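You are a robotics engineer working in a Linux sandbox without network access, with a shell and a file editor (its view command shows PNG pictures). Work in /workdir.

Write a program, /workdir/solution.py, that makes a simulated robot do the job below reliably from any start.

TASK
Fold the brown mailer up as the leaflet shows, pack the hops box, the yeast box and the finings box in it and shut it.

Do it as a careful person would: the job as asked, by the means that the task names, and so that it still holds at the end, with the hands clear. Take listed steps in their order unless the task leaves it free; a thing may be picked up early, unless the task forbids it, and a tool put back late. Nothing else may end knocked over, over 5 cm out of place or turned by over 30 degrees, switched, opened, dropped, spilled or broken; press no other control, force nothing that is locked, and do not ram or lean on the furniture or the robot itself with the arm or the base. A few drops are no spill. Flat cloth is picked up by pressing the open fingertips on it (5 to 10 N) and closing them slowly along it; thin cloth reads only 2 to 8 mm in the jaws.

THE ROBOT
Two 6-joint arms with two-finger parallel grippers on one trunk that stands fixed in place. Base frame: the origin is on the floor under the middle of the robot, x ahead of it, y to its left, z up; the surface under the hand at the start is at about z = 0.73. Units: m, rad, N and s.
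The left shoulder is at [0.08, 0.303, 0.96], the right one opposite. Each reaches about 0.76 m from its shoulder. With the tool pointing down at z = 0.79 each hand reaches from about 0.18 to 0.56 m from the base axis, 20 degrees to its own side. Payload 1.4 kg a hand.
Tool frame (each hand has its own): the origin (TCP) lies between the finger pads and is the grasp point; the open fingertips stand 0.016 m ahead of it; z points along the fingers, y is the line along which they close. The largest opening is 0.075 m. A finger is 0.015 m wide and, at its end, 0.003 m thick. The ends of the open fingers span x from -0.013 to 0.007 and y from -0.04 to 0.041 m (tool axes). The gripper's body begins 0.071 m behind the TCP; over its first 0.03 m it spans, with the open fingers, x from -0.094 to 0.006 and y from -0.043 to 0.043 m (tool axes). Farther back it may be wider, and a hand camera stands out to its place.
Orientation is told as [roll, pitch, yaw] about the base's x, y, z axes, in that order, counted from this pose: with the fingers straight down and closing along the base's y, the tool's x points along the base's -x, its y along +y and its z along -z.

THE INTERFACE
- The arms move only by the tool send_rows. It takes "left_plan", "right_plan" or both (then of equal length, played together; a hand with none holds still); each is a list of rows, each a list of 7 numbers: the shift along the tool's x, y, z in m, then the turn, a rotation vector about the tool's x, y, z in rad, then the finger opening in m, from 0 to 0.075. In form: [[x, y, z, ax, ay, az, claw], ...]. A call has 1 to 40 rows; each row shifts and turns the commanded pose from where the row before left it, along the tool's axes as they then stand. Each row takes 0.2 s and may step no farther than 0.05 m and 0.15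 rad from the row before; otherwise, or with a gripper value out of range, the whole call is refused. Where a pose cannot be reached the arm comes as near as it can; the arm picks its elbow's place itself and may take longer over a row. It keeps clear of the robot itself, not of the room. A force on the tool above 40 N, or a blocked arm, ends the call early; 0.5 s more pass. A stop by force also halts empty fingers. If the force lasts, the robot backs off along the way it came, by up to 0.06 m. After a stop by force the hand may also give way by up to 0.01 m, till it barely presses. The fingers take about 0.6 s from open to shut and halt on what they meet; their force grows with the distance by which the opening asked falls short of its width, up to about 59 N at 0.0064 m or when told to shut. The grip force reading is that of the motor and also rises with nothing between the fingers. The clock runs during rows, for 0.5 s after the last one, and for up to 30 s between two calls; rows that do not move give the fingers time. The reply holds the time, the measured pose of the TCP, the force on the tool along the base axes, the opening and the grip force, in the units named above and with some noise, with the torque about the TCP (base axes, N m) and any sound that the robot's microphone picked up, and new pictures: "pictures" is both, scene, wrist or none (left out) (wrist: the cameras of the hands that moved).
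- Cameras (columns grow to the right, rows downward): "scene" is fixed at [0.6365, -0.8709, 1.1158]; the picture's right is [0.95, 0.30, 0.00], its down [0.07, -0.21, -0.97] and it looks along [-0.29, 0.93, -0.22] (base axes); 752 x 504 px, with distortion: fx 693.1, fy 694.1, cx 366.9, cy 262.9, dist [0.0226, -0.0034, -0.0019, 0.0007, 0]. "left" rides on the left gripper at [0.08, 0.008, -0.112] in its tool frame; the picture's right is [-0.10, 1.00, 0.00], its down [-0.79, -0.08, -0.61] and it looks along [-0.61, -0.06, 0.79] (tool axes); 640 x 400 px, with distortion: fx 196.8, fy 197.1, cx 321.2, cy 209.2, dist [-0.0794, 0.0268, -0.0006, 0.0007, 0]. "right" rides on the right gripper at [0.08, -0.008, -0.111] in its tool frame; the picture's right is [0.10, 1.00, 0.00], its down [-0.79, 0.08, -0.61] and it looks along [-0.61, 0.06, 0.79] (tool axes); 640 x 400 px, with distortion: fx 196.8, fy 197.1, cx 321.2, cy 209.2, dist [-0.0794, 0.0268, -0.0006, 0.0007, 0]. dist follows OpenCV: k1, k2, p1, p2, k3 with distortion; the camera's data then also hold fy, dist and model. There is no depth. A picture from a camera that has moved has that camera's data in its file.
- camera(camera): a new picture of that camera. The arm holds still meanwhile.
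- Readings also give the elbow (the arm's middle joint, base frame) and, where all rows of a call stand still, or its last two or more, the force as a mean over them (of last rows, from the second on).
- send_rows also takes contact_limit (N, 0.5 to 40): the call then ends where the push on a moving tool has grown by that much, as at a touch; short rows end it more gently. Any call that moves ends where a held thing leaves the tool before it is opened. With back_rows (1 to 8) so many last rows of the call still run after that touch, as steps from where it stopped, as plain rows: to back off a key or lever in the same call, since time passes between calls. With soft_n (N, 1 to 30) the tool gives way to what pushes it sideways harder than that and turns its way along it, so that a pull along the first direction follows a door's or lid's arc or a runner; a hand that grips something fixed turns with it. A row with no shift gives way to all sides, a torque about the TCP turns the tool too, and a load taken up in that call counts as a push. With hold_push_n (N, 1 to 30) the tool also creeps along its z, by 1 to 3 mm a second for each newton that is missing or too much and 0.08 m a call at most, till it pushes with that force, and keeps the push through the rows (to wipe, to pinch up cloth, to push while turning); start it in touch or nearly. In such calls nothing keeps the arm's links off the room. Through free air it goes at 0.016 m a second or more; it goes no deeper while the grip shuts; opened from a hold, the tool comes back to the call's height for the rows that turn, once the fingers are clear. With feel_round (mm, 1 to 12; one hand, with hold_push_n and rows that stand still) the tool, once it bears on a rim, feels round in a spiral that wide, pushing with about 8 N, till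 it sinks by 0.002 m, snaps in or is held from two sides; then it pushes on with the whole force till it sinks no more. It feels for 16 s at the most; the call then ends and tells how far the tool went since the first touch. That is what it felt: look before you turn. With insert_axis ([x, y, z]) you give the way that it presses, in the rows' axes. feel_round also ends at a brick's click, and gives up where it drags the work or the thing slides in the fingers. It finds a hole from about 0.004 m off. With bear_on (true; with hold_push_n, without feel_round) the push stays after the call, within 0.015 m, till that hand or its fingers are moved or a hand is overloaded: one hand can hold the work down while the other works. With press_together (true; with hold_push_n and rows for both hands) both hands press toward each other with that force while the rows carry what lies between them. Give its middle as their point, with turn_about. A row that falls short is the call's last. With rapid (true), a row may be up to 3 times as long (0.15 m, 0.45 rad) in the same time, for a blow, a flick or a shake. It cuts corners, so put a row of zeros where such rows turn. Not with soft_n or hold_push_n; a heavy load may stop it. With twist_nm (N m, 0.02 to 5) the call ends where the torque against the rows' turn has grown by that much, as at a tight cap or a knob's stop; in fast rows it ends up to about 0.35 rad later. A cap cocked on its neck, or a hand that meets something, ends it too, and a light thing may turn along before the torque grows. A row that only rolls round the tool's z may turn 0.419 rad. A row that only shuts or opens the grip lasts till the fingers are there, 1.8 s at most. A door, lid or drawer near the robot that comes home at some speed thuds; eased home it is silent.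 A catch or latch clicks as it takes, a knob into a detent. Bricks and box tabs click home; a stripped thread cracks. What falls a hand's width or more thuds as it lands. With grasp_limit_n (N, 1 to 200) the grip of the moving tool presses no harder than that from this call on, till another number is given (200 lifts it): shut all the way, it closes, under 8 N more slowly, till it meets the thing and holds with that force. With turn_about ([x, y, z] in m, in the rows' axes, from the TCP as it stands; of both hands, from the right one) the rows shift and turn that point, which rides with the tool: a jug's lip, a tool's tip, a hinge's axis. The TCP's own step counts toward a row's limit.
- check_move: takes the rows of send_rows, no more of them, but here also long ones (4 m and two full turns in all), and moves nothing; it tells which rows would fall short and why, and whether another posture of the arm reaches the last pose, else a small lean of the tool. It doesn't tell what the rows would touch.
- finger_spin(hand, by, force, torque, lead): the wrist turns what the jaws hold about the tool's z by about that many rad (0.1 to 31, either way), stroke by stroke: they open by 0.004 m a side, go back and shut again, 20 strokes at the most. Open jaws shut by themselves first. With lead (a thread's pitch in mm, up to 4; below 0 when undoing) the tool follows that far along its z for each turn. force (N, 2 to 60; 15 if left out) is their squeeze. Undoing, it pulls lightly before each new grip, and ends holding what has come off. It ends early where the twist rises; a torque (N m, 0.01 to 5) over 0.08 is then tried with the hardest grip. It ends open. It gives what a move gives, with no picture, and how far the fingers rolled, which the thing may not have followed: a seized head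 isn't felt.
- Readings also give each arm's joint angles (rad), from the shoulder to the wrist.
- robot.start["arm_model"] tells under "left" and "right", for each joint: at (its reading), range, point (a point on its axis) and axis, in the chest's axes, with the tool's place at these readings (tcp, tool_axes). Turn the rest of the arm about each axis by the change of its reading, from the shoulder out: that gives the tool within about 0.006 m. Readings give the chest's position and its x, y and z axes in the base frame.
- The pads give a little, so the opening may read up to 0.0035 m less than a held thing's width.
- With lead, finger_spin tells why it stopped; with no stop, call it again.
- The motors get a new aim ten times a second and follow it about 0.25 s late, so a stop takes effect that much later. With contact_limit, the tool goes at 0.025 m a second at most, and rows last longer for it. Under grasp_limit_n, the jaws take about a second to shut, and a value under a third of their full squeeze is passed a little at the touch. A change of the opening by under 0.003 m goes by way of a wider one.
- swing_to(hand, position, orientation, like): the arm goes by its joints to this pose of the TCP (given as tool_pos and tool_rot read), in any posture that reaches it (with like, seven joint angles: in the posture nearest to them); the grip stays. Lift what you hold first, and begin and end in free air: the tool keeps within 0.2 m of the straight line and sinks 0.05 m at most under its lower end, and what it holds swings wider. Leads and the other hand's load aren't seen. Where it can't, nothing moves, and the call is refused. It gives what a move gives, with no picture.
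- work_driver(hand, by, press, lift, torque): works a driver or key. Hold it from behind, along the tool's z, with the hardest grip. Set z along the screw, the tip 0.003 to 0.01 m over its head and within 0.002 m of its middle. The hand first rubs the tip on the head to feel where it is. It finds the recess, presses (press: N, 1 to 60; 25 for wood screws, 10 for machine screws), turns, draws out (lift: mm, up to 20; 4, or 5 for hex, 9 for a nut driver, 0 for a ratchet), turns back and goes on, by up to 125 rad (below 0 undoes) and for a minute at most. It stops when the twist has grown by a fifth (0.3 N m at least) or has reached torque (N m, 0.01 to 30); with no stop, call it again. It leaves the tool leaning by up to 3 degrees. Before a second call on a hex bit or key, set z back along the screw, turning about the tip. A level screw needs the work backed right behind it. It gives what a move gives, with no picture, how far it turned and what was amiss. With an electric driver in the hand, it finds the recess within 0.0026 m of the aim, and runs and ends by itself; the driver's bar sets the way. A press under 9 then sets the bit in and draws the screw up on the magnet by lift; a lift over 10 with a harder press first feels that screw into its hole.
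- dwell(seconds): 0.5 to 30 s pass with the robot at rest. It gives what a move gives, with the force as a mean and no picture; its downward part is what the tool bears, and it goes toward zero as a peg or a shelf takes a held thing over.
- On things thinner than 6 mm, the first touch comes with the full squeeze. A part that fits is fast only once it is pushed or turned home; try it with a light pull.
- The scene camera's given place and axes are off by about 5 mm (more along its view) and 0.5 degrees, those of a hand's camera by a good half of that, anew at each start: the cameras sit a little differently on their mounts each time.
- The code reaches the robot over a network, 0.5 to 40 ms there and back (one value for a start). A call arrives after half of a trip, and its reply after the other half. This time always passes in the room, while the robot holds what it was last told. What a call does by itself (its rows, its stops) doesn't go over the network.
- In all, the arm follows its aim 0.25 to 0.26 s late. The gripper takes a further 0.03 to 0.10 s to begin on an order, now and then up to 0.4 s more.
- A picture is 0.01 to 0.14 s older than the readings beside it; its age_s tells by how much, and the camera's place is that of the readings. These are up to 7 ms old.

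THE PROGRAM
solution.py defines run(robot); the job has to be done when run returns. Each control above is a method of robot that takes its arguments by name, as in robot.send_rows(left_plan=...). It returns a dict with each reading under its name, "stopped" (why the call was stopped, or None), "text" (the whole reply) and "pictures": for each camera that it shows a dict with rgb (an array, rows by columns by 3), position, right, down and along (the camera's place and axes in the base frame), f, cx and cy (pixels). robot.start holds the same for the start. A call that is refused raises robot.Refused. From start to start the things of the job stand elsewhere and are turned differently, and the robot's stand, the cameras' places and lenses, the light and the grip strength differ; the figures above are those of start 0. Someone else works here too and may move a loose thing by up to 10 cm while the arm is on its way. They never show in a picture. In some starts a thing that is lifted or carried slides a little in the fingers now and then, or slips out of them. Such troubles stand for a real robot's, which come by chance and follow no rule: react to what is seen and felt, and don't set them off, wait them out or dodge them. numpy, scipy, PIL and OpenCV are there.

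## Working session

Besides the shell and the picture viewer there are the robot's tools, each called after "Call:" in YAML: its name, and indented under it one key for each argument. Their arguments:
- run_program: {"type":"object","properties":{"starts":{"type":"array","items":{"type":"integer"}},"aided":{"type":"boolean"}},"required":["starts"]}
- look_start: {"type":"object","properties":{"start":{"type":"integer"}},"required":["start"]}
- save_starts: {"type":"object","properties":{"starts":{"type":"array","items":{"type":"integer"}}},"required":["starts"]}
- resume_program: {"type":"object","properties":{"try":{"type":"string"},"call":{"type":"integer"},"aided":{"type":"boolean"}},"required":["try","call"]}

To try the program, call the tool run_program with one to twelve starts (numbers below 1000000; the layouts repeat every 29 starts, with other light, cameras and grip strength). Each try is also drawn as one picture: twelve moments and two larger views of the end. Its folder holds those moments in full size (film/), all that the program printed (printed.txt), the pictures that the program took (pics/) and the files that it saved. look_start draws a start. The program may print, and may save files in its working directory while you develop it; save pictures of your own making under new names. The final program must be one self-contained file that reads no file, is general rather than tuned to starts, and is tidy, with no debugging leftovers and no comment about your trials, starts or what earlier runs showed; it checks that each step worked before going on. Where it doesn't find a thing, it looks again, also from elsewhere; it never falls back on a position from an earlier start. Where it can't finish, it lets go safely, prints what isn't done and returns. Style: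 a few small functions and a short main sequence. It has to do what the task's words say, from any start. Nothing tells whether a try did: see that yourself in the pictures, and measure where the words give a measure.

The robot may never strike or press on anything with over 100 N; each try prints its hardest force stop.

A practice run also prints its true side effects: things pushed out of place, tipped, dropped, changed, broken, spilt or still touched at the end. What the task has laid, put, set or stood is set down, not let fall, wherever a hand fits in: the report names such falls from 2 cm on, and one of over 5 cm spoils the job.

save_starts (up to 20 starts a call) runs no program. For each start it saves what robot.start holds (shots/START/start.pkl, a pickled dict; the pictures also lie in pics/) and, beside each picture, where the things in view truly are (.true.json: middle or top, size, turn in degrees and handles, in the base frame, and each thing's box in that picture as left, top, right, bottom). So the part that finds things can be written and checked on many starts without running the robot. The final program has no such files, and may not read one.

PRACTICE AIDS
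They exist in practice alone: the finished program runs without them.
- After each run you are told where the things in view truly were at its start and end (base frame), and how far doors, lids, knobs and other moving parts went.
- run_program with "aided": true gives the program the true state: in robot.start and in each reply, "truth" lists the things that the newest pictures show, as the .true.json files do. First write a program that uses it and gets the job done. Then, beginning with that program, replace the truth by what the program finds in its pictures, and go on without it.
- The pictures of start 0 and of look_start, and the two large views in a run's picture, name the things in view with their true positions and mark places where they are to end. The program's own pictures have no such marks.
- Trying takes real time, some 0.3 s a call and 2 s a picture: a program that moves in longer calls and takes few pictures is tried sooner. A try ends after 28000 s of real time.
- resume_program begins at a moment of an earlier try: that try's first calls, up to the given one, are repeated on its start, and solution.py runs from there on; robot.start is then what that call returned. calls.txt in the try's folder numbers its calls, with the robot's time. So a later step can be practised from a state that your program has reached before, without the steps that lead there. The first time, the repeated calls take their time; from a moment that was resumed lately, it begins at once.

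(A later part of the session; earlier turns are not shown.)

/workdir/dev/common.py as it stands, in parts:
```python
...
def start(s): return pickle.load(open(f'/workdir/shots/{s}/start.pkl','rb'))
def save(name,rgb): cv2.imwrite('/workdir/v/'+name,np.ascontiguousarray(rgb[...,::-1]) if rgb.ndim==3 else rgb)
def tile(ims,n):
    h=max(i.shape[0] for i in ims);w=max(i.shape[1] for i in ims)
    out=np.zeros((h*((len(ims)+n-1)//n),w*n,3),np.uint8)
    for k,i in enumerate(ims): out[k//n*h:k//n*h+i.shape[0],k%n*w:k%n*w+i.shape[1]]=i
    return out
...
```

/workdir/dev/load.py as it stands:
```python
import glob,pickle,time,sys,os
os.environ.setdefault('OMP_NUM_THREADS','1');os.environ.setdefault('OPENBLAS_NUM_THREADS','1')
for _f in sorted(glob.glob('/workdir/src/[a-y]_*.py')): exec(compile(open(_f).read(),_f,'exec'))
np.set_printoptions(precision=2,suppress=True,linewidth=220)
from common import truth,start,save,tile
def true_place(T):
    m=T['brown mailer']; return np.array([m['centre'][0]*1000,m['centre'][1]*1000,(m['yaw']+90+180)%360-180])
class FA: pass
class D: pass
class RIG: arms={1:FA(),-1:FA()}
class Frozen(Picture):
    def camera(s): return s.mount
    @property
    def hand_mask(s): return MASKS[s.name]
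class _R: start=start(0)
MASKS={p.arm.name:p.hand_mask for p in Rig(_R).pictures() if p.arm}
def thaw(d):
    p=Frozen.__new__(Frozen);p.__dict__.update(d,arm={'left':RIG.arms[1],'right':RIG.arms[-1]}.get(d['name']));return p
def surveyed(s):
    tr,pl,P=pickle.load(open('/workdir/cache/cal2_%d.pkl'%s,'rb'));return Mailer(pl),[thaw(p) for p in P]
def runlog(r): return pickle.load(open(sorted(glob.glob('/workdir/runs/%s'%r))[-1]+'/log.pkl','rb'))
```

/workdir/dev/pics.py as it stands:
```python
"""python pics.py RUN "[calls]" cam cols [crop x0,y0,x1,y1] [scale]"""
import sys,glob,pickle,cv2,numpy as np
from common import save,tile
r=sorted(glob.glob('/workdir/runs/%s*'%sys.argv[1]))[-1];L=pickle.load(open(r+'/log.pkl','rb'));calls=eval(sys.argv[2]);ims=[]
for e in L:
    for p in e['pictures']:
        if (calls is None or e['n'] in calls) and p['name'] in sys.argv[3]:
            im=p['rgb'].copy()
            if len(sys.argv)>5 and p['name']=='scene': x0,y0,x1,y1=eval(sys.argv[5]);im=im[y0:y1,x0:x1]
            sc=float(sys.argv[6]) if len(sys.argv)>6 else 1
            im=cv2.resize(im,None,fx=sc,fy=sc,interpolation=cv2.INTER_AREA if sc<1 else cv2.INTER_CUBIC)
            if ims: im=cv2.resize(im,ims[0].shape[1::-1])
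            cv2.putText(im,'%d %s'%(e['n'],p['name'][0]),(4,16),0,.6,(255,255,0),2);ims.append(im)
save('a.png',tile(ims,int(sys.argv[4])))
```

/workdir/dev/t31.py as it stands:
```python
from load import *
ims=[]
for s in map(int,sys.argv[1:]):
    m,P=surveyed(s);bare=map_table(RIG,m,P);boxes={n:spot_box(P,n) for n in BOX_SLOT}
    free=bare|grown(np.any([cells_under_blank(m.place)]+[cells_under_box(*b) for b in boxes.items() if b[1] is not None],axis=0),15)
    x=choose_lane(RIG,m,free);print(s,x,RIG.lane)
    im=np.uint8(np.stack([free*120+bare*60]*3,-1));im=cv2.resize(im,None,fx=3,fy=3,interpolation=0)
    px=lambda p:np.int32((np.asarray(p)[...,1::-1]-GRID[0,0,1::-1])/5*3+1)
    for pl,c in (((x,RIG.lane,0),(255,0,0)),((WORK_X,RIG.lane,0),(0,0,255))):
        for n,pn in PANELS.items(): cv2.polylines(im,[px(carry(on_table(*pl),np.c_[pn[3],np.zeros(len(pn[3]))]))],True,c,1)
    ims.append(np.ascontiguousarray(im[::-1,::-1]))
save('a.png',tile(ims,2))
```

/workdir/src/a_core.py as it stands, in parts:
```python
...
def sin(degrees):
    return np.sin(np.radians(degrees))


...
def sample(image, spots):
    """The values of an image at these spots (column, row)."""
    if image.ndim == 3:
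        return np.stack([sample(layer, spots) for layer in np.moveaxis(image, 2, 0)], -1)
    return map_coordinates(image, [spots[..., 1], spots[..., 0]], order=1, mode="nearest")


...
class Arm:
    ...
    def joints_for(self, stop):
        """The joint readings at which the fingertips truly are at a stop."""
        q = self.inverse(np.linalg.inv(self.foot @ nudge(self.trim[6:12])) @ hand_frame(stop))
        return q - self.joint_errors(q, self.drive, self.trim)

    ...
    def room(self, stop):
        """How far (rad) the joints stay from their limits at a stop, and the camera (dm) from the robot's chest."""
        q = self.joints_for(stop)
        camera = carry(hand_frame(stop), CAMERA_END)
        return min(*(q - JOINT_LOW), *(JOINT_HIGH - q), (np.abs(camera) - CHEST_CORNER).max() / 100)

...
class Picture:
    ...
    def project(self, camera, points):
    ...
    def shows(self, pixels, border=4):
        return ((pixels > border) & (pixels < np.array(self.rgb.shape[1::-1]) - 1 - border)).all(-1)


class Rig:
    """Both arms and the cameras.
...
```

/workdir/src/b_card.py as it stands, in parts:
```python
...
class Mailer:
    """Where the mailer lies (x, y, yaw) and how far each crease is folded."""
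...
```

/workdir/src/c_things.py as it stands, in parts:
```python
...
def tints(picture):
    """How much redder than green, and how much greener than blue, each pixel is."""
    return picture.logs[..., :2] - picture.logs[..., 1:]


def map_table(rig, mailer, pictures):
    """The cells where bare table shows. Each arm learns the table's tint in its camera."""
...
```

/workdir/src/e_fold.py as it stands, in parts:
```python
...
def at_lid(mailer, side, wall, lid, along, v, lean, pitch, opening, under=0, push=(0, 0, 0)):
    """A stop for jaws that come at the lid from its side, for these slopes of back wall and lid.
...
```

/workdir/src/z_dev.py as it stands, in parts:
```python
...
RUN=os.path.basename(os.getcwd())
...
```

Call:
run_program:
  starts: [0,7,8,9,10,11]
  aided: true

```text
start 0: the program ran to its end; ended at 259 s after 90 calls; force stops 2, the hardest at 40 N; side effects: none; picture: runs/073_start0/film.png
truly, at the start (base frame, m): brown mailer middle [0.25, 0.151, 0.731], turned -47.0 degrees; hops box middle [0.127, 0.484, 0.738], turned -101.0 degrees; brown mailer inside top [0.253, 0.154, 0.733], turned -47.0 degrees; yeast box middle [0.581, 0.18, 0.738], turned -151.0 degrees; finings box middle [0.608, 0.26, 0.738], turned 143.0 degrees; brown mailer right front ear middle [0.265, -0.003, 0.731], turned to -0.0 degrees (shut 90.0, open 0.0); brown mailer right outer wall middle [0.341, 0.054, 0.731], turned to 0.0 degrees (shut 90.0, open 0.0); brown mailer right wall top middle [0.367, 0.027, 0.731], turned to 0.0 degrees (shut 90.0, open 0.0); brown mailer front wall middle [0.181, 0.085, 0.731], turned to 0.0 degrees (shut 90.0, open 0.0); brown mailer right inner wall middle [0.393, -0.001, 0.731], turned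 to 0.0 degrees (shut 90.0, open 0.0); brown mailer left lid wing middle [0.312, 0.364, 0.731], turned to 0.0 degrees (shut 90.0, open 0.0); brown mailer right back ear middle [0.403, 0.127, 0.731], turned to 0.0 degrees (shut 90.0, open 0.0); brown mailer left back ear middle [0.235, 0.305, 0.731], turned to 0.0 degrees (shut 90.0, open 0.0); brown mailer lid middle [0.389, 0.281, 0.731], turned to -0.0 degrees (shut 90.0, open 0.0); brown mailer back wall middle [0.32, 0.217, 0.731], turned to -0.0 degrees (shut 90.0, open 0.0); brown mailer tuck flap middle [0.455, 0.344, 0.731], turned to -0.0 degrees (shut 90.0, open 0.0)
truly, at the end (base frame, m): brown mailer middle [0.309, 0.083, 0.732], turned -79.0 degrees; hops box middle [0.364, 0.461, 0.738], turned -151.0 degrees; brown mailer inside top [0.313, 0.083, 0.734], turned -79.0 degrees; yeast box middle [0.555, 0.325, 0.738], turned -170.0 degrees; finings box middle [0.608, 0.26, 0.738], turned 143.0 degrees; brown mailer left inner wall middle [0.268, 0.287, 0.732], turned to -0.0 degrees (shut 90.0, open 0.0); brown mailer left wall top middle [0.275, 0.25, 0.732], turned to 0.2 degrees (shut 90.0, open 0.0); brown mailer left outer wall middle [0.283, 0.213, 0.732], turned to 0.1 degrees (shut 90.0, open 0.0); brown mailer right front ear middle [0.241, -0.056, 0.732], turned to 0.1 degrees (shut 90.0, open 0.0); brown mailer right inner wall middle [0.35, -0.121, 0.732], turned to -0.0 degrees (shut 90.0, open 0.0); brown mailer right wall top middle [0.343, -0.085, 0.732], turned to 0.3 degrees (shut 90.0, open 0.0); brown mailer right outer wall middle [0.335, -0.048, 0.732], turned to 0.1 degrees (shut 90.0, open 0.0); brown mailer left front ear middle [0.192, 0.184, 0.732], turned to 0.1 degrees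 (shut 90.0, open 0.0); brown mailer left back ear middle [0.378, 0.221, 0.733], turned to 0.1 degrees (shut 90.0, open 0.0); brown mailer front wall middle [0.215, 0.064, 0.732], turned to 0.9 degrees (shut 90.0, open 0.0); brown mailer right back ear middle [0.426, -0.019, 0.733], turned to 0.1 degrees (shut 90.0, open 0.0)
truly, parts that move: brown mailer right front ear turns from 90 (shut) to 0 (open) degrees: -0 at the start, -0 to 0.1 on the way, 0.1 at the end; brown mailer right outer wall turns from 90 (shut) to 0 (open) degrees: 0 at the start, -1.2 to 0.2 on the way, 0.1 at the end; brown mailer right wall top turns from 90 (shut) to 0 (open) degrees: 0 at the start, 0 to 0.5 on the way, 0.3 at the end; brown mailer front wall turns from 90 (shut) to 0 (open) degrees: 0 at the start, 0 to 1.2 on the way, 0.9 at the end; brown mailer right inner wall turns from 90 (shut) to 0 (open) degrees: 0 at the start, 0 to 0 on the way, -0 at the end; brown mailer left lid wing turns from 90 (shut) to 0 (open) degrees: 0 at the start, -0.1 to 0.1 on the way, 0.1 at the end; brown mailer right back ear turns from 90 (shut) to 0 (open) degrees: 0 at the start, 0 to 0.1 on the way, 0.1 at the end; brown mailer left back ear turns from 90 (shut) to 0 (open) degrees: 0 at the start, 0 to 0.1 on the way, 0.1 at the end
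Stopped because the back wall does not stand. Not done: folding the mailer, packing the hops box, packing the finings box, packing the yeast box, shutting it.

start 7: the program ran to its end; ended at 720 s after 217 calls; force stops 0; side effects: none; picture: runs/073_start7/film.png
truly, at the start (base frame, m): brown mailer middle [0.271, 0.078, 0.731], turned -107.0 degrees; hops box middle [0.536, 0.238, 0.738], turned 110.0 degrees; brown mailer inside top [0.275, 0.077, 0.733], turned -107.0 degrees; yeast box middle [0.359, -0.182, 0.738], turned 131.0 degrees; finings box middle [0.529, -0.187, 0.738], turned 133.0 degrees; brown mailer left outer wall middle [0.309, 0.205, 0.731], turned to 0.0 degrees (shut 90.0, open 0.0); brown mailer left wall top middle [0.32, 0.242, 0.731], turned to 0.0 degrees (shut 90.0, open 0.0); brown mailer left back ear middle [0.397, 0.168, 0.731], turned to 0.0 degrees (shut 90.0, open 0.0); brown mailer left inner wall middle [0.331, 0.277, 0.731], turned to 0.0 degrees (shut 90.0, open 0.0); folded green t-shirt middle [0.357, -0.445, 0.759], turned -89.0 degrees; folded green t-shirt middle [0.353, -0.443, 0.739], turned -91.0 degrees; brown mailer left front ear middle [0.216, 0.223, 0.731], turned to -0.0 degrees (shut 90.0, open 0.0); brown mailer back wall middle [0.363, 0.05, 0.731], turned to -0.0 degrees (shut 90.0, open 0.0); brown mailer left lid wing middle [0.486, 0.131, 0.731], turned to 0.0 degrees (shut 90.0, open 0.0); brown mailer front wall middle [0.179, 0.106, 0.731], turned to 0.0 degrees (shut 90.0, open 0.0); brown mailer lid middle [0.453, 0.023, 0.731], turned to -0.0 degrees (shut 90.0, open 0.0)
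truly, at the end (base frame, m): brown mailer left wall top middle [0.387, 0.09, 0.801], turned to 80.2 degrees (shut 90.0, open 0.0); brown mailer right wall top middle [0.403, -0.1, 0.801], turned to 80.2 degrees (shut 90.0, open 0.0); brown mailer left outer wall middle [0.387, 0.093, 0.766], turned to 89.7 degrees (shut 90.0, open 0.0); brown mailer left inner wall middle [0.388, 0.086, 0.768], turned to 99.1 degrees (shut 90.0, open 0.0); brown mailer right outer wall middle [0.404, -0.103, 0.766], turned to 89.7 degrees (shut 90.0, open 0.0); brown mailer right inner wall middle [0.403, -0.096, 0.768], turned to 99.2 degrees (shut 90.0, open 0.0); brown mailer lid middle [0.396, -0.005, 0.799], turned to 90.7 degrees (shut 90.0, open 0.0); brown mailer front wall middle [0.333, -0.01, 0.766], turned to 88.8 degrees (shut 90.0, open 0.0); brown mailer tuck flap middle [0.337, -0.01, 0.766], turned to 88.9 degrees (shut 90.0, open 0.0); folded green t-shirt middle [0.339, -0.41, 0.739], turned -86.0 degrees; folded green t-shirt middle [0.304, -0.449, 0.759], turned -64.0 degrees; brown mailer back wall middle [0.456, 0.0, 0.766], turned to 91.1 degrees (shut 90.0, open 0.0); leaflet middle [0.701, 0.094, 0.863], turned -90.0 degrees
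truly, parts that move: brown mailer left outer wall turns from 90 (shut) to 0 (open) degrees: 0 at the start, 0 to 90.4 on the way, 89.7 at the end; brown mailer left wall top turns from 90 (shut) to 0 (open) degrees: 0 at the start, 0 to 98.1 on the way, 80.2 at the end; brown mailer left back ear turns from 90 (shut) to 0 (open) degrees: 0 at the start, -2 to 154.9 on the way, 89.6 at the end; brown mailer left inner wall turns from 90 (shut) to 0 (open) degrees: 0 at the start, 0 to 111.8 on the way, 99.1 at the end; brown mailer left front ear turns from 90 (shut) to 0 (open) degrees: -0 at the start, -40.1 to 160.4 on the way, 89.6 at the end; brown mailer back wall turns from 90 (shut) to 0 (open) degrees: -0 at the start, -0 to 91.1 on the way, 91.1 at the end; brown mailer left lid wing turns from 90 (shut) to 0 (open) degrees: 0 at the start, -15.8 to 93 on the way, 89.1 at the end; brown mailer front wall turns from 90 (shut) to 0 (open) degrees: 0 at the start, 0 to 151.3 on the way, 88.8 at the end
The mailer is folded, packed and shut.

start 8: the program ran to its end; ended at 655 s after 196 calls; force stops 0; side effects: none; picture: runs/073_start8/film.png
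truly, at the start (base frame, m): brown mailer middle [0.375, 0.093, 0.731], turned -103.0 degrees; hops box middle [0.57, 0.333, 0.738], turned 29.0 degrees; brown mailer inside top [0.379, 0.092, 0.733], turned -103.0 degrees; yeast box middle [0.612, -0.258, 0.738], turned -173.0 degrees; finings box middle [0.519, -0.243, 0.738], turned 17.0 degrees; folded green t-shirt middle [0.457, -0.495, 0.759], turned -89.0 degrees; folded green t-shirt middle [0.453, -0.493, 0.739], turned -91.0 degrees; brown mailer left front ear middle [0.31, 0.233, 0.731], turned to -0.0 degrees (shut 90.0, open 0.0); brown mailer left inner wall middle [0.421, 0.296, 0.731], turned to 0.0 degrees (shut 90.0, open 0.0); brown mailer left wall top middle [0.413, 0.259, 0.731], turned to 0.0 degrees (shut 90.0, open 0.0); brown mailer left outer wall middle [0.405, 0.222, 0.731], turned to 0.0 degrees (shut 90.0, open 0.0)
truly, at the end (base frame, m): brown mailer left wall top middle [0.386, 0.092, 0.801], turned to 79.7 degrees (shut 90.0, open 0.0); brown mailer right wall top middle [0.405, -0.097, 0.801], turned to 79.8 degrees (shut 90.0, open 0.0); brown mailer left outer wall middle [0.386, 0.095, 0.766], turned to 89.7 degrees (shut 90.0, open 0.0); brown mailer left inner wall middle [0.387, 0.088, 0.768], turned to 99.6 degrees (shut 90.0, open 0.0); brown mailer right outer wall middle [0.405, -0.101, 0.766], turned to 89.7 degrees (shut 90.0, open 0.0); brown mailer right inner wall middle [0.404, -0.094, 0.768], turned to 99.5 degrees (shut 90.0, open 0.0); brown mailer lid middle [0.396, -0.003, 0.798], turned to 91.1 degrees (shut 90.0, open 0.0); brown mailer front wall middle [0.334, -0.009, 0.766], turned to 89.1 degrees (shut 90.0, open 0.0); brown mailer back wall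 middle [0.456, 0.003, 0.766], turned to 91.1 degrees (shut 90.0, open 0.0); folded green t-shirt middle [0.457, -0.495, 0.759], turned -89.0 degrees; folded green t-shirt middle [0.453, -0.493, 0.739], turned -91.0 degrees
truly, parts that move: brown mailer left front ear turns from 90 (shut) to 0 (open) degrees: -0 at the start, -54.4 to 161.3 on the way, 89.7 at the end; brown mailer left inner wall turns from 90 (shut) to 0 (open) degrees: 0 at the start, -0.1 to 111.5 on the way, 99.6 at the end; brown mailer left wall top turns from 90 (shut) to 0 (open) degrees: 0 at the start, 0 to 98.7 on the way, 79.7 at the end; brown mailer left outer wall turns from 90 (shut) to 0 (open) degrees: 0 at the start, 0 to 90.3 on the way, 89.7 at the end; brown mailer right inner wall turns from 90 (shut) to 0 (open) degrees: 0 at the start, 0 to 111.8 on the way, 99.5 at the end; brown mailer right wall top turns from 90 (shut) to 0 (open) degrees: 0 at the start, -0.5 to 98.9 on the way, 79.8 at the end; brown mailer right outer wall turns from 90 (shut) to 0 (open) degrees: 0 at the start, -0.3 to 90.3 on the way, 89.7 at the end; brown mailer right back ear turns from 90 (shut) to 0 (open) degrees: 0 at the start, -5.8 to 153.6 on the way, 89.6 at the end
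The mailer is folded, packed and shut.

start 9: the program ran to its end; ended at 771 s after 231 calls; force stops 0; side effects: none; picture: runs/073_start9/film.png
truly, at the start (base frame, m): brown mailer middle [0.363, -0.063, 0.731], turned -69.0 degrees; hops box middle [0.462, 0.183, 0.738], turned 34.0 degrees; brown mailer inside top [0.367, -0.061, 0.733], turned -69.0 degrees; yeast box middle [0.58, -0.319, 0.738], turned 45.0 degrees; finings box middle [0.652, -0.216, 0.738], turned -134.0 degrees; brown mailer left outer wall middle [0.315, 0.061, 0.731], turned to 0.0 degrees (shut 90.0, open 0.0); brown mailer left front ear middle [0.231, 0.018, 0.731], turned to -0.0 degrees (shut 90.0, open 0.0); brown mailer left wall top middle [0.302, 0.097, 0.731], turned to 0.0 degrees (shut 90.0, open 0.0); brown mailer left inner wall middle [0.288, 0.131, 0.731], turned to 0.0 degrees (shut 90.0, open 0.0); brown mailer front wall middle [0.274, -0.097, 0.731], turned to 0.0 degrees (shut 90.0, open 0.0); brown mailer left back ear middle [0.407, 0.086, 0.731], turned to 0.0 degrees (shut 90.0, open 0.0); brown mailer right front ear middle [0.319, -0.211, 0.731], turned to -0.0 degrees (shut 90.0, open 0.0); brown mailer back wall middle [0.453, -0.028, 0.731], turned to -0.0 degrees (shut 90.0, open 0.0); brown mailer right outer wall middle [0.411, -0.187, 0.731], turned to 0.0 degrees (shut 90.0, open 0.0); brown mailer right wall top middle [0.424, -0.222, 0.731], turned to 0.0 degrees (shut 90.0, open 0.0); brown mailer left lid wing middle [0.501, 0.111, 0.731], turned to 0.0 degrees (shut 90.0, open 0.0)
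truly, at the end (base frame, m): brown mailer left wall top middle [0.386, 0.092, 0.801], turned to 79.7 degrees (shut 90.0, open 0.0); brown mailer right wall top middle [0.403, -0.098, 0.801], turned to 79.9 degrees (shut 90.0, open 0.0); brown mailer right front ear middle [0.367, -0.101, 0.766], turned to 89.5 degrees (shut 90.0, open 0.0); brown mailer left front ear middle [0.35, 0.088, 0.766], turned to 89.5 degrees (shut 90.0, open 0.0); brown mailer left outer wall middle [0.385, 0.095, 0.766], turned to 89.7 degrees (shut 90.0, open 0.0); brown mailer left inner wall middle [0.386, 0.088, 0.768], turned to 99.6 degrees (shut 90.0, open 0.0); brown mailer right outer wall middle [0.403, -0.101, 0.766], turned to 89.7 degrees (shut 90.0, open 0.0); brown mailer right inner wall middle [0.402, -0.094, 0.768], turned to 99.5 degrees (shut 90.0, open 0.0); brown mailer lid middle [0.395, -0.003, 0.798], turned to 91.3 degrees (shut 90.0, open 0.0); brown mailer front wall middle [0.331, -0.009, 0.766], turned to 86.6 degrees (shut 90.0, open 0.0); brown mailer tuck flap middle [0.336, -0.008, 0.765], turned to 88.2 degrees (shut 90.0, open 0.0); brown mailer back wall middle [0.455, 0.002, 0.766], turned to 90.9 degrees (shut 90.0, open 0.0); folded green t-shirt middle [0.457, -0.545, 0.759], turned -89.0 degrees; folded green t-shirt middle [0.453, -0.543, 0.739], turned -91.0 degrees
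truly, parts that move: brown mailer left outer wall turns from 90 (shut) to 0 (open) degrees: 0 at the start, 0 to 90.3 on the way, 89.7 at the end; brown mailer left front ear turns from 90 (shut) to 0 (open) degrees: -0 at the start, -39.4 to 159.6 on the way, 89.5 at the end; brown mailer left wall top turns from 90 (shut) to 0 (open) degrees: 0 at the start, 0 to 99.5 on the way, 79.7 at the end; brown mailer left inner wall turns from 90 (shut) to 0 (open) degrees: 0 at the start, 0 to 111.5 on the way, 99.6 at the end; brown mailer front wall turns from 90 (shut) to 0 (open) degrees: 0 at the start, 0 to 151.1 on the way, 86.6 at the end; brown mailer left back ear turns from 90 (shut) to 0 (open) degrees: 0 at the start, -3.7 to 154.7 on the way, 89.6 at the end; brown mailer right front ear turns from 90 (shut) to 0 (open) degrees: -0 at the start, -39.4 to 159 on the way, 89.5 at the end; brown mailer back wall turns from 90 (shut) to 0 (open) degrees: -0 at the start, -0 to 91.1 on the way, 90.9 at the end
The mailer is folded, packed and shut.

start 10: the program ran to its end; ended at 261 s after 83 calls; force stops 0; side effects: none; picture: runs/073_start10/film.png
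truly, at the start (base frame, m): brown mailer middle [0.286, -0.019, 0.731], turned -84.0 degrees; hops box middle [0.386, 0.268, 0.738], turned -63.0 degrees; brown mailer inside top [0.29, -0.019, 0.733], turned -84.0 degrees; yeast box middle [0.475, -0.24, 0.738], turned -142.0 degrees; finings box middle [0.56, -0.261, 0.738], turned -74.0 degrees; brown mailer left back ear middle [0.367, 0.113, 0.731], turned to 0.0 degrees (shut 90.0, open 0.0); brown mailer left outer wall middle [0.272, 0.113, 0.731], turned to 0.0 degrees (shut 90.0, open 0.0); brown mailer left wall top middle [0.267, 0.151, 0.731], turned to 0.0 degrees (shut 90.0, open 0.0); brown mailer back wall middle [0.382, -0.008, 0.731], turned to -0.0 degrees (shut 90.0, open 0.0); brown mailer right wall top middle [0.305, -0.189, 0.731], turned to 0.0 degrees (shut 90.0, open 0.0); brown mailer right inner wall middle [0.309, -0.226, 0.731], turned to 0.0 degrees (shut 90.0, open 0.0); brown mailer left inner wall middle [0.263, 0.188, 0.731], turned to 0.0 degrees (shut 90.0, open 0.0); brown mailer right outer wall middle [0.301, -0.151, 0.731], turned to 0.0 degrees (shut 90.0, open 0.0); brown mailer right back ear middle [0.394, -0.13, 0.731], turned to 0.0 degrees (shut 90.0, open 0.0); brown mailer left lid wing middle [0.463, 0.114, 0.731], turned to 0.0 degrees (shut 90.0, open 0.0); brown mailer left front ear middle [0.179, 0.092, 0.731], turned to -0.0 degrees (shut 90.0, open 0.0)
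truly, at the end (base frame, m): brown mailer middle [0.297, 0.077, 0.731], turned -88.0 degrees; hops box middle [0.637, 0.291, 0.738], turned -1.0 degrees; brown mailer inside top [0.301, 0.077, 0.733], turned -88.0 degrees; yeast box middle [0.475, -0.24, 0.738], turned -142.0 degrees; finings box middle [0.56, -0.261, 0.738], turned -74.0 degrees; brown mailer left inner wall middle [0.289, 0.285, 0.732], turned to -0.0 degrees (shut 90.0, open 0.0); brown mailer left lid wing middle [0.422, 0.195, 0.842], turned to 2.5 degrees (shut 90.0, open 0.0); brown mailer left wall top middle [0.291, 0.248, 0.732], turned to 0.3 degrees (shut 90.0, open 0.0); brown mailer right inner wall middle [0.305, -0.131, 0.732], turned to 0.3 degrees (shut 90.0, open 0.0); brown mailer right wall top middle [0.304, -0.094, 0.732], turned to -0.2 degrees (shut 90.0, open 0.0); brown mailer right lid wing middle [0.432, -0.031, 0.841], turned to 0.0 degrees (shut 90.0, open 0.0); brown mailer left outer wall middle [0.292, 0.21, 0.732], turned to 0.4 degrees (shut 90.0, open 0.0); brown mailer right outer wall middle [0.302, -0.056, 0.732], turned to 0.0 degrees (shut 90.0, open 0.0); brown mailer left back ear middle [0.372, 0.202, 0.759], turned to -1.0 degrees (shut 90.0, open 0.0); brown mailer right back ear middle [0.381, -0.042, 0.759], turned to 0.1 degrees (shut 90.0, open 0.0); brown mailer right front ear middle [0.207, -0.049, 0.732], turned to 0.2 degrees (shut 90.0, open 0.0)
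truly, parts that move: brown mailer left back ear turns from 90 (shut) to 0 (open) degrees: 0 at the start, -1 to 0.1 on the way, -1 at the end; brown mailer left outer wall turns from 90 (shut) to 0 (open) degrees: 0 at the start, 0 to 1.4 on the way, 0.4 at the end; brown mailer left wall top turns from 90 (shut) to 0 (open) degrees: 0 at the start, 0 to 0.4 on the way, 0.3 at the end; brown mailer back wall turns from 90 (shut) to 0 (open) degrees: -0 at the start, -0 to 81 on the way, 81 at the end; brown mailer right wall top turns from 90 (shut) to 0 (open) degrees: 0 at the start, -0.7 to 1.3 on the way, -0.2 at the end; brown mailer right inner wall turns from 90 (shut) to 0 (open) degrees: 0 at the start, 0 to 1.8 on the way, 0.3 at the end; brown mailer left inner wall turns from 90 (shut) to 0 (open) degrees: 0 at the start, 0 to 0 on the way, -0 at the end; brown mailer right outer wall turns from 90 (shut) to 0 (open) degrees: 0 at the start, -4.2 to 0.3 on the way, 0 at the end
Stopped because the back wall does not stand. Not done: folding the mailer, packing the hops box, packing the finings box, packing the yeast box, shutting it.

start 11: the program ran to its end; ended at 664 s after 199 calls; force stops 0; side effects: none; picture: runs/073_start11/film.png
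truly, at the start (base frame, m): brown mailer middle [0.31, 0.047, 0.731], turned -110.0 degrees; hops box middle [0.5, 0.299, 0.738], turned 162.0 degrees; brown mailer inside top [0.314, 0.045, 0.733], turned -110.0 degrees; yeast box middle [0.363, -0.189, 0.738], turned -36.0 degrees; finings box middle [0.585, -0.19, 0.738], turned -137.0 degrees; brown mailer left outer wall middle [0.356, 0.172, 0.731], turned to 0.0 degrees (shut 90.0, open 0.0); brown mailer right back ear middle [0.357, -0.101, 0.731], turned to 0.0 degrees (shut 90.0, open 0.0); brown mailer left wall top middle [0.37, 0.207, 0.731], turned to 0.0 degrees (shut 90.0, open 0.0); brown mailer left inner wall middle [0.382, 0.242, 0.731], turned to 0.0 degrees (shut 90.0, open 0.0); brown mailer right lid wing middle [0.45, -0.125, 0.731], turned to 0.0 degrees (shut 90.0, open 0.0); brown mailer left back ear middle [0.442, 0.129, 0.731], turned to 0.0 degrees (shut 90.0, open 0.0); brown mailer left front ear middle [0.264, 0.195, 0.731], turned to -0.0 degrees (shut 90.0, open 0.0); brown mailer right wall top middle [0.251, -0.113, 0.731], turned to 0.0 degrees (shut 90.0, open 0.0); brown mailer right outer wall middle [0.264, -0.078, 0.731], turned to 0.0 degrees (shut 90.0, open 0.0); brown mailer right inner wall middle [0.238, -0.148, 0.731], turned to 0.0 degrees (shut 90.0, open 0.0); brown mailer back wall middle [0.401, 0.014, 0.731], turned to -0.0 degrees (shut 90.0, open 0.0)
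truly, at the end (base frame, m): brown mailer left wall top middle [0.394, 0.098, 0.801], turned to 79.8 degrees (shut 90.0, open 0.0); brown mailer right wall top middle [0.411, -0.092, 0.801], turned to 79.9 degrees (shut 90.0, open 0.0); brown mailer left outer wall middle [0.394, 0.101, 0.766], turned to 89.7 degrees (shut 90.0, open 0.0); brown mailer left inner wall middle [0.395, 0.094, 0.768], turned to 99.5 degrees (shut 90.0, open 0.0); brown mailer right outer wall middle [0.411, -0.095, 0.766], turned to 89.7 degrees (shut 90.0, open 0.0); brown mailer right inner wall middle [0.41, -0.088, 0.768], turned to 99.4 degrees (shut 90.0, open 0.0); brown mailer lid middle [0.403, 0.003, 0.798], turned to 91.1 degrees (shut 90.0, open 0.0); brown mailer front wall middle [0.341, -0.003, 0.766], turned to 89.2 degrees (shut 90.0, open 0.0); brown mailer back wall middle [0.463, 0.008, 0.766], turned to 91.1 degrees (shut 90.0, open 0.0); folded green t-shirt middle [0.407, -0.495, 0.759], turned -89.0 degrees; folded green t-shirt middle [0.403, -0.493, 0.739], turned -91.0 degrees
truly, parts that move: brown mailer left outer wall turns from 90 (shut) to 0 (open) degrees: 0 at the start, -0.2 to 90.4 on the way, 89.7 at the end; brown mailer right back ear turns from 90 (shut) to 0 (open) degrees: 0 at the start, -1.9 to 151 on the way, 89.6 at the end; brown mailer left wall top turns from 90 (shut) to 0 (open) degrees: 0 at the start, 0 to 98.8 on the way, 79.8 at the end; brown mailer left inner wall turns from 90 (shut) to 0 (open) degrees: 0 at the start, -0.1 to 112.3 on the way, 99.5 at the end; brown mailer right lid wing turns from 90 (shut) to 0 (open) degrees: 0 at the start, -0.1 to 94.7 on the way, 89.2 at the end; brown mailer left back ear turns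 from 90 (shut) to 0 (open) degrees: 0 at the start, -1.9 to 153.8 on the way, 89.6 at the end; brown mailer left front ear turns from 90 (shut) to 0 (open) degrees: -0 at the start, -36.8 to 157.2 on the way, 89.6 at the end; brown mailer right wall top turns from 90 (shut) to 0 (open) degrees: 0 at the start, -0.6 to 98.8 on the way, 79.9 at the end
The mailer is folded, packed and shut.
```

```bash
cd /workdir; W=170 ./nt 073_start0 | head -32; echo; W=170 ./nt 073_start10; echo; W=150 ./nt 073_start7 | grep -E "park|set|hops|yeast|finings|#"; cd dev; python - <<'E'
from load import *
L=runlog('073_start7');o=None
for e in L:
    t=e['things'].get('folded green t-shirt')
    if t and t['centre']!=o: o=t['centre'];print(e['n'],o,t['yaw'])
E
python t31.py 10 7
```

```text
16 calibrated 17 0.69 1.83
21 lane 305 80
21 park hops [129 486 79] [365 465 28] 0.0
22 hops [128 488 79] err [-1 2 0] [129 486 5 79 0 10 72]
27 set l e[0 0 4] w47 F7 g22 m [0 0 0] 
29 park yeast [586 180 29] [560 335 4] 18.015501022338867
30 yeast [584 185 28] err [ 0 1 -1] [586 180 5 29 0 -25 68]
35 set l e[-4 1 1] w44 F4 g23 m [0 0 0] 
38 look t118 0.65 [255 154 43] err [2 0 0] 
41 dragged l e[2 4 0] w0 F12 g45 r e[ 3 1 -1] w0 F7 g41 m [-21 -82 -37] tilt 1 BA=-3
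43 look t134 0.77 [295 77 6] err [ 0 -3 0] 
46 dragged l e[-16 4 0] w0 F14 g45 r e[3 2 0] w0 F7 g46 m [ 6 5 -2] 
48 look t146 0.80 [301 80 4] err [ 0 -2 -1] 
52 lifted l e[-6 2 -2] w0 F28 g45 r e[-4 4 -3] w60 F14 g3 m [0 2 1] rw=39
54 look t162 0.79 [299 79 4] err [ 0 -3 0] rw 12
59 under l e[-2 4 -1] w66 F21 g0 r e[12 -3 24] w49 F22 g0 m [5 3 3] rw=22
60 pinched l e[-2 4 -1] w65 F23 g0 r e[-1 1 3] w0 F2 g46 m [5 3 3] rw=21
60 interrupted stand_back_wall
63 look t189 0.76 [306 81 7] err [ 1 -2 0] BA 1 LI -0
64 # stopped in row 14 (right hand): the force on the tool passed its limit at 40 N 
64 interrupted lift_wing
69 look t203 0.79 [305 82 8] rw 22
74 # stopped in row 4 (left hand): the force on the tool passed its limit at 40 N 
74 interrupted stand_back_wall
79 look t226 0.76 [313 82 10] BA -2 LI 2
84 under l e[-3 4 -1] w66 F23 g0 r e[ 9 -4 22] w49 F21 g0 m [-1 3 1] rw=24
85 pinched l e[-3 3 -1] w66 F28 g0 r e[0 0 1] w0 F9 g46 m [0 2 1] rw=24
85 interrupted stand_back_wall
88 look t254 0.73 [315 83 11] err [ 2 -3 0] BA 1 LI 1

16 calibrated 26 0.53 1.61
16 lane 295 70
16 park hops [382 272 119] [635 295 0] 0.0
17 hops [383 272 120] err [2 1 2] [382 272 5 -61 0 -30 72]
22 set l e[-1 0 1] w47 F8 g23 m [0 0 0] 
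25 look t83 0.85 [282 -17 6] err [-1 0 0] 
28 dragged l e[ 0 -4 0] w0 F6 g46 r e[-2 -8 0] w0 F13 g45 m [26 91 -6] 
30 look t95 0.87 [297 78 -1] err [-1 1 -1] 
34 lifted l e[-4 0 -4] w60 F10 g3 r e[-8 -3 -4] w0 F29 g44 m [ 1 -1 1] lw=38
36 look t114 0.87 [297 78 -1] err [0 1 0] lw 11
41 under l e[-4 2 -5] w50 F4 g1 r e[-5 -5 -1] w66 F22 g0 m [ 0 -1 0] lw=23
42 pinched r e[-5 -5 -1] w66 F21 g0 m [ 0 -1 0] BA=48 LI=14 lw=15
46 # left hand out of reach, row 16 (row 16: joint 6 at its end (1 is at the shoulder); short by 0.006 m and 0.052 rad)
46 over r e[-5 -3 0] w66 F27 g0 m [-4 -1 1] tilt 1 lw=-8
51 look t160 0.78 [294 77 0] BA 59 LI 0
56 under l e[-3 0 -1] w50 F8 g1 r e[-4 -4 -1] w66 F25 g0 m [0 0 0] BA=19 LI=-3
57 pinched r e[-4 -3 -1] w66 F22 g0 m [-1 0 0] BA=54 LI=7 lw=15
61 # left hand out of reach, row 17 (row 17: joint 6 at its end (1 is at the shoulder); short by 0.006 m and 0.052 rad)
61 over r e[-6 -3 -1] w66 F27 g0 m [0 0 1] tilt 1 lw=-11 ro=-4
66 look t208 0.82 [293 78 1] BA 56 LI 1
71 under l e[-3 0 0] w50 F5 g0 r e[-5 -5 0] w66 F23 g0 m [0 0 0] BA=20 LI=-3 lw=-3
72 pinched r e[-4 -4 0] w66 F22 g0 m [0 0 0] BA=56 LI=4 lw=15
76 # left hand out of reach, row 17 (row 17: joint 6 at its end (1 is at the shoulder); short by 0.005 m and 0.035 rad)
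76 over r e[-5 -3 -1] w66 F16 g0 m [1 1 1] tilt 1 LI=-3 lw=-11 ro=-4
81 look t256 0.80 [293 79 2] BA 58 LI 1

16 park hops [538 246 112] [485 320 3] 0.0
17 hops [537 249 106] err [ 1 2 -5] [538 246 5 -68 0 -25 72]
22 set l e[-2 -1 1] w48 F3 g25 m [0 0 0] 
24 park finings [ 536 -180 134] [ 650 -225 7] 0.0
25 finings [ 537 -182 134] err [ 1 -3 0] [ 536 -180 5 -46 0 -35 62]
30 set r e[-1 -2 2] w37 F7 g20 m [0 0 0] 
32 park yeast [ 364 -177 132] [ 530 -265 4] 0.031005859375
33 yeast [ 365 -178 132] err [-1 -1 0] [ 364 -177 5 -48 0 -25 68]
38 set r e[ 0 -2 2] w43 F2 g22 m [0 0 0] 
140 # heard: click, click
160 # heard: click, click
164 hops [485 320 7] err [ 1 1 -1] [485 320 5 3 0 -25 72]
169 set l e[-2 2 3] w46 F9 g25 m [1 3 0] FR=89 BA=89 LI=-9 lt=80 li=99 rt=80 ri=99
174 hops [350 49 1] err [ 1 -2 0] [358 -2 0]
176 finings [ 648 -226 7] err [ 1 -2 0] [ 650 -225 5 7 0 -35 62]
181 set r e[0 0 1] w37 F2 g21 m [0 3 1] FR=89 BA=89 LI=-9 lt=80 li=99 rt=80 ri=99
185 finings [357 -57 2] err [-1 1 0] [356 -3 2]
187 yeast [ 536 -252 -12] err [-1 -2 -1] [ 530 -265 5 4 0 -25 68]
192 set r e[-2 -2 1] w43 F12 g27 m [1 1 0] FR=89 BA=89 LI=-9 lt=80 rt=80 ri=99
196 yeast [346 -9 2] err [ 1 1 -1] [356 -4 2]
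15 [0.353, -0.443, 0.739] -91.0
187 [0.359, -0.413, 0.739] -93.0
217 [0.304, -0.449, 0.759] -64.0
10 295 70
7 285 0
```

View /workdir/v/a.png

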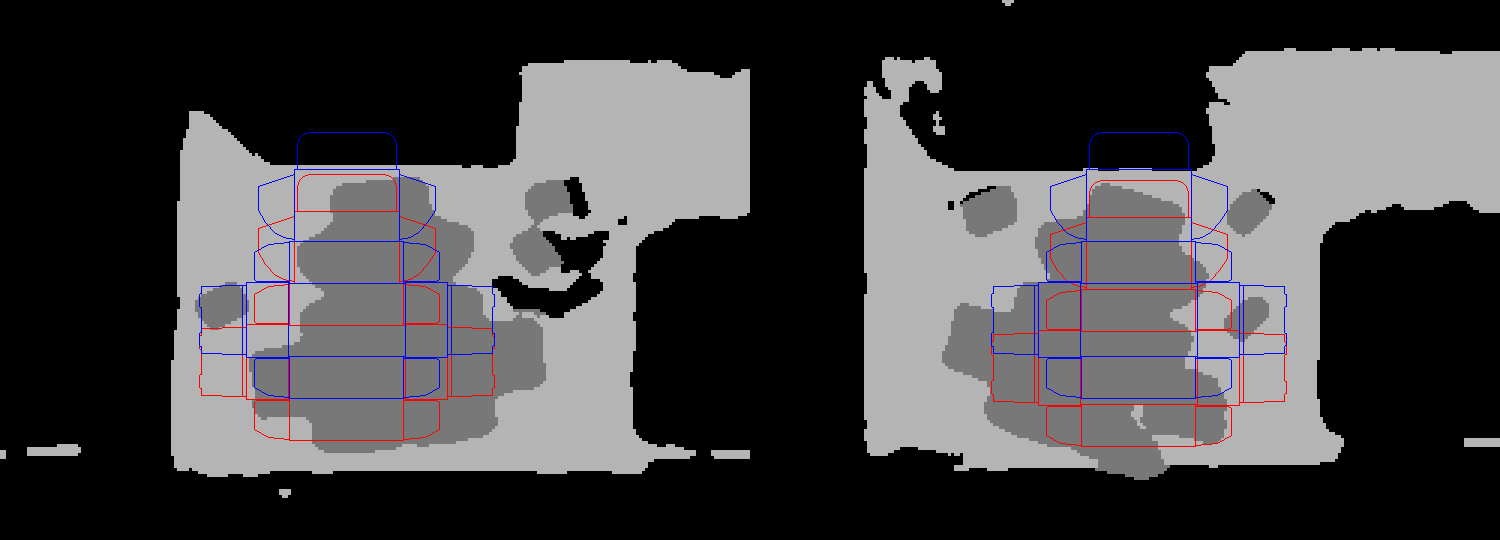

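```bash
cd /workdir/dev; cat > top.py <<'E'
"""python top.py RUN "[calls]" cam z cols: pictures warped to a top view at height z"""
from load import *
L=runlog(sys.argv[1]);ims=[];z=float(sys.argv[4])
G=np.stack(np.meshgrid(np.arange(700,100,-2.5),np.arange(100,-550,-2.5),z,indexing='ij'),-1)[:,:,0]
for e in L:
    for d in e['pictures']:
        if e['n'] in eval(sys.argv[2]) and d['name']==sys.argv[3]:
            p=thaw(d);px=p.project(p.camera(),G);im=np.uint8(sample(p.rgb.astype(float),px)*p.shows(px)[...,None])
            for y in (-200,-300): im[:,int((100-y)/2.5)]=(255,255,0)
            im[80]=(255,255,0);cv2.putText(im,str(e['n']),(4,16),0,.6,(255,255,0),2);ims.append(im)
save('a.png',tile(ims,int(sys.argv[5])))
E
python top.py 073_start7 "list(range(40,62))+list(range(120,200))" right 39 5
```

```text
(no output)
```

View /workdir/v/a.png

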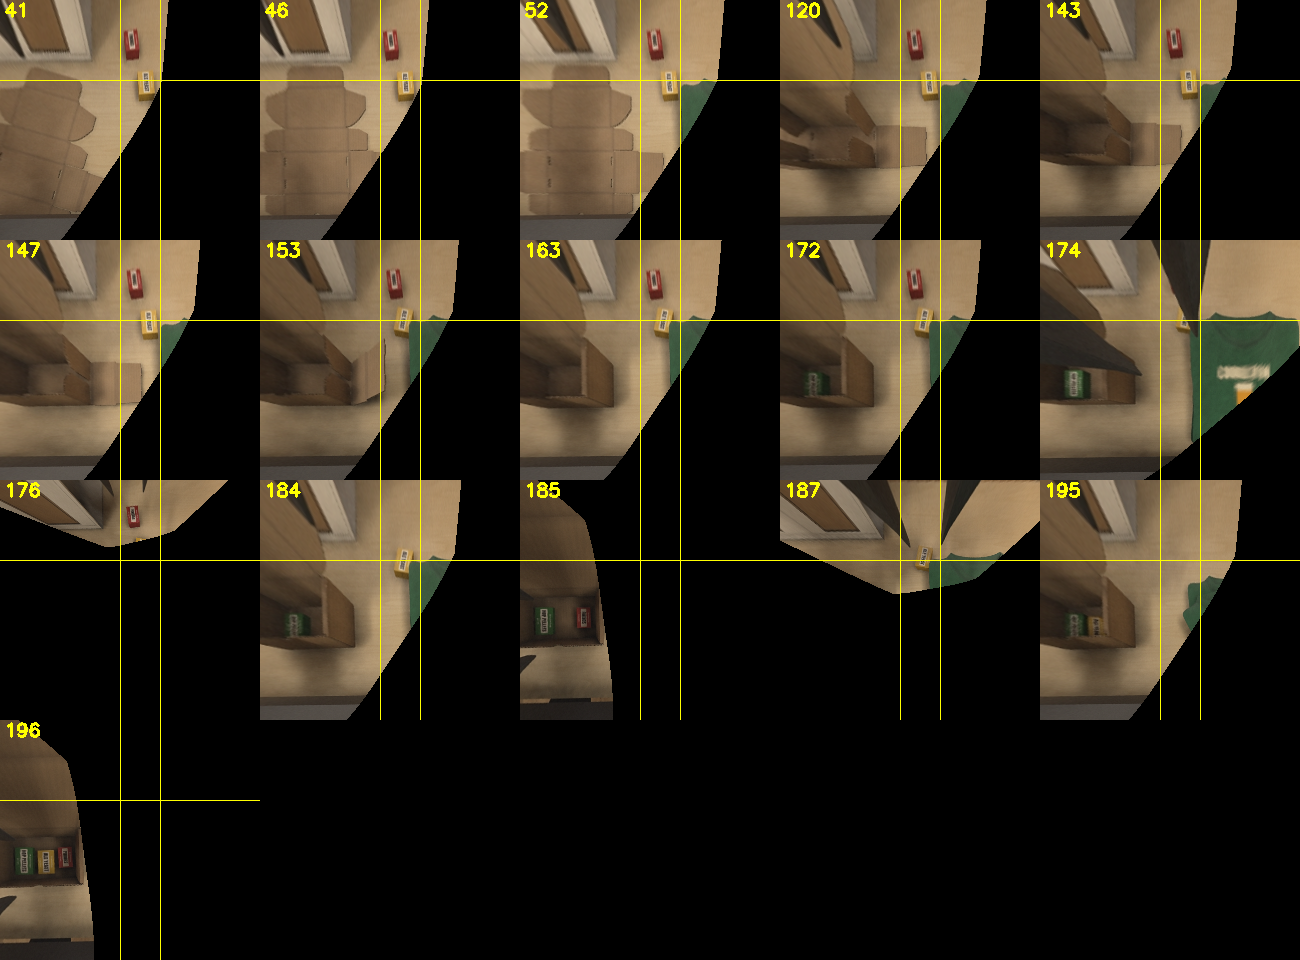

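```bash
cd /workdir/dev; cat > t33.py <<'E'
from load import *
class R: start=start(0)
rig=Rig(R);arm=rig.arms[1]
def hw(m,wall,lid,wing,pitch): return at_lid(m,1,wall,lid,76,96,wing-90,pitch,3,-9*sin(wing))
for x,y in ((285,0),(325,0),(285,45),(295,80),(345,80),(295,-60)):
    m=Mailer((x,y,0));print(x,y)
    for pitch in (25,35):
        print('  ',pitch,*[arm.joints_for(hw(m,*s,pitch))[[0,3,4,5]] for s in ((90,90,5),(122,114,-15),(138,106,-15),(138,106,-5))],round(arm.room(hw(m,138,106,-15,pitch)),2))
E
python t33.py; python pics.py 073_start10 "[42,46]" scene 2 "(100,40,700,500)" 1
```

```text
285 0
   25 [ 0.2091  0.0461  0.5171 -0.9452] [ 0.2886  0.1618  0.5472 -1.5651] [ 0.273   0.2707  0.5054 -1.5685] [ 0.2873 -0.1658  0.5417 -1.2011] 0.47
   35 [ 0.2845  0.2574  0.6978 -0.9738] [ 0.4083  0.1481  0.7761 -1.4098] [ 0.3811  0.2498  0.7157 -1.4108] [ 0.4055 -0.0336  0.7705 -1.1313] 0.49
325 0
   25 [ 0.183   0.1269  0.5036 -0.9906] [ 0.244   0.2447  0.5308 -1.6451] [ 0.2328  0.3729  0.4959 -1.6493] [ 0.2405 -0.0805  0.5162 -1.2786] 0.41
   35 [ 0.2499  0.3276  0.6824 -1.0222] [ 0.3441  0.1973  0.7457 -1.4914] [ 0.3244  0.3211  0.6956 -1.4922] [ 0.3398  0.0162  0.7339 -1.211 ] 0.57
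285 45
   25 [ 0.0472  0.3746  0.4498 -1.261 ] [ 0.0805  0.5445  0.4978 -1.9689] [ 0.076   0.6577  0.4869 -1.9788] [ 0.0646  0.2788  0.4493 -1.628 ] 0.08
   35 [ 0.1279  0.4653  0.638  -1.2067] [ 0.1971  0.3989  0.6899 -1.6977] [ 0.1829  0.5059  0.6608 -1.7098] [ 0.1859  0.2362  0.6625 -1.4227] 0.35
295 80
   25 [-0.078   0.674   0.4308 -1.549 ] [-0.0832  0.8411  0.5125 -2.3038] [-0.0787  0.9317  0.5221 -2.2886] [-0.1087  0.6571  0.441  -2.0278] -0.23
   35 [ 0.0012  0.6589  0.6112 -1.4173] [ 0.0177  0.6197  0.6542 -1.9791] [ 0.0164  0.7268  0.6517 -1.981 ] [ 0.0004  0.4843  0.6111 -1.7214] 0.08
345 80
   25 [-0.0664  0.7077  0.4312 -1.5213] [-0.0677  0.8565  0.5091 -2.2733] [-0.0647  0.9712  0.5173 -2.2624] [-0.0875  0.6509  0.4386 -1.9789] -0.2
   35 [ 0.001   0.7075  0.6112 -1.4177] [ 0.0142  0.6215  0.6539 -1.9847] [ 0.0134  0.7544  0.6519 -1.986 ] [ 0.0003  0.4798  0.6111 -1.7216] 0.07
295 -60
   25 [ 0.3949 -0.2159  0.6342 -0.6793] [ 0.5091 -0.1715  0.6636 -1.235 ] [ 0.4857 -0.0923  0.5957 -1.2003] [ 0.5209 -0.4906  0.699  -0.9017] 0.53
   35 [ 0.4579  0.0823  0.7906 -0.7576] [ 0.6151 -0.0599  0.8938 -1.1801] [ 0.5812  0.0288  0.8099 -1.1554] [ 0.6192 -0.2423  0.9077 -0.9105] 0.57
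```

View /workdir/v/a.png

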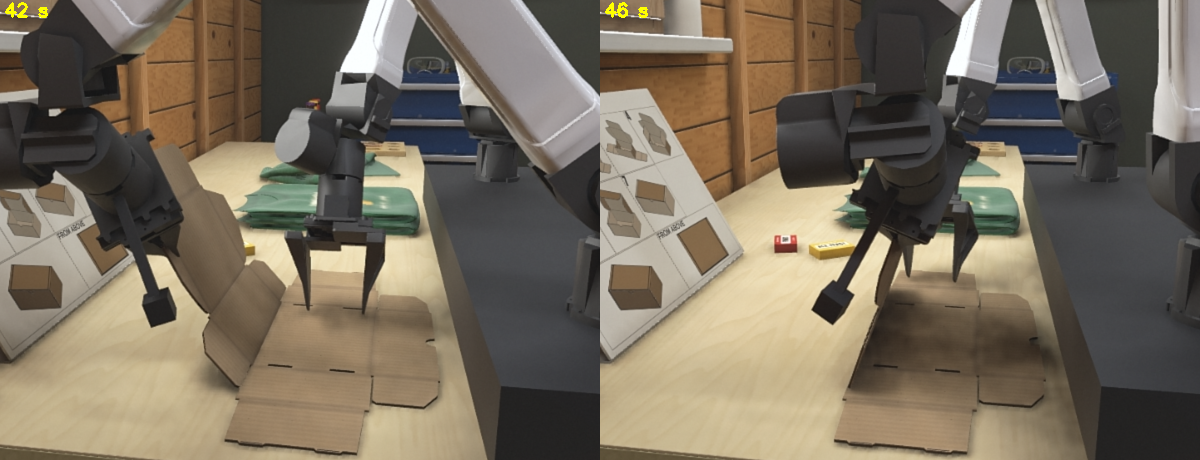

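```bash
cd /workdir/dev; python - <<'E'
from load import *
for s,pts in ((10,((400,-280),(470,-330),(400,-370),(600,-330))),(0,((430,-100),(480,-20),(540,60)))):
    m,P=surveyed(s);map_table(RIG,m,P)
    for x,y in pts:
        out=[]
        for p in P:
            c=p.camera();q=p.project(c,np.array([[x,y,0.]]))
            if p.shows(q)[0] and np.linalg.norm((x,y,0)-c[:3,3])<3*c[2,3]:
                out.append('%s%s%s'%(p.name[0],sample(p.rgb,q)[0].tolist(),(100*(sample(cv2.blur(tints(p),(3,3)),q)[0]-p.arm.table_tint)).round().astype(int).tolist()))
        print(s,x,y,' '.join(out[:9]).replace(', ',','))
E
```

```text
10 400 -280 r[254,253,219][-8,-9] l[252,236,195][-3,-2] r[255,255,214][-8,-6] l[255,248,205][-6,-3] r[255,255,217][-8,-7] l[255,255,211][-9,-3] r[255,255,215][-8,-7] l[238,224,184][-3,-2] r[255,241,200][-3,-5]
10 470 -330 r[254,254,212][-8,-6] l[53,45,41][4,-9] r[254,248,199][-6,-2] l[253,241,196][-4,-2] r[255,255,215][-8,-7] l[60,48,39][10,-1] r[55,51,46][-1,-14] l[252,244,204][-6,-4] l[79,77,74][-6,-18]
10 400 -370 r[254,255,209][-8,-4] l[246,227,183][-2,0] r[255,252,202][-7,-2] l[255,244,198][-4,-1] r[255,247,200][-5,-3] l[228,209,167][-1,1] r[54,50,46][-2,-15] l[254,237,192][-2,-1] r[254,244,198][-5,-2]
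10 600 -330 r[254,253,203][-8,-2] l[73,69,64][-3,-15] r[57,56,53][-6,-19] l[254,239,197][-3,-3] r[255,252,202][-7,-2] l[234,205,173][4,-5] r[29,27,26][-3,-19] r[255,238,189][-1,0] r[253,237,189][-2,-1]
0 430 -100 r[254,253,203][-14,-4] l[179,162,132][-5,-7] r[245,227,181][-7,-3] l[240,217,174][-6,-7] r[255,254,230][-14,-15] l[255,244,198][-11,-8] r[247,223,179][-5,-4] l[255,231,179][-6,-3] r[248,227,181][-6,-3]
0 480 -20 r[255,254,202][-13,-3] l[240,215,170][-5,-6] r[242,214,162][-3,1] l[67,55,46][2,-12] r[255,255,239][-14,-18] l[255,226,177][-4,-4] r[248,240,213][-12,-13] l[255,243,193][-11,-5] r[59,44,37][11,-9]
0 540 60 r[255,241,192][-9,-3] l[226,194,144][-1,0] r[55,48,36][0,-2] l[226,192,141][0,1] r[72,58,45][6,-1] l[244,208,155][0,0] r[248,239,212][-11,-13] l[255,223,168][-3,0] r[240,210,163][-2,0]
```

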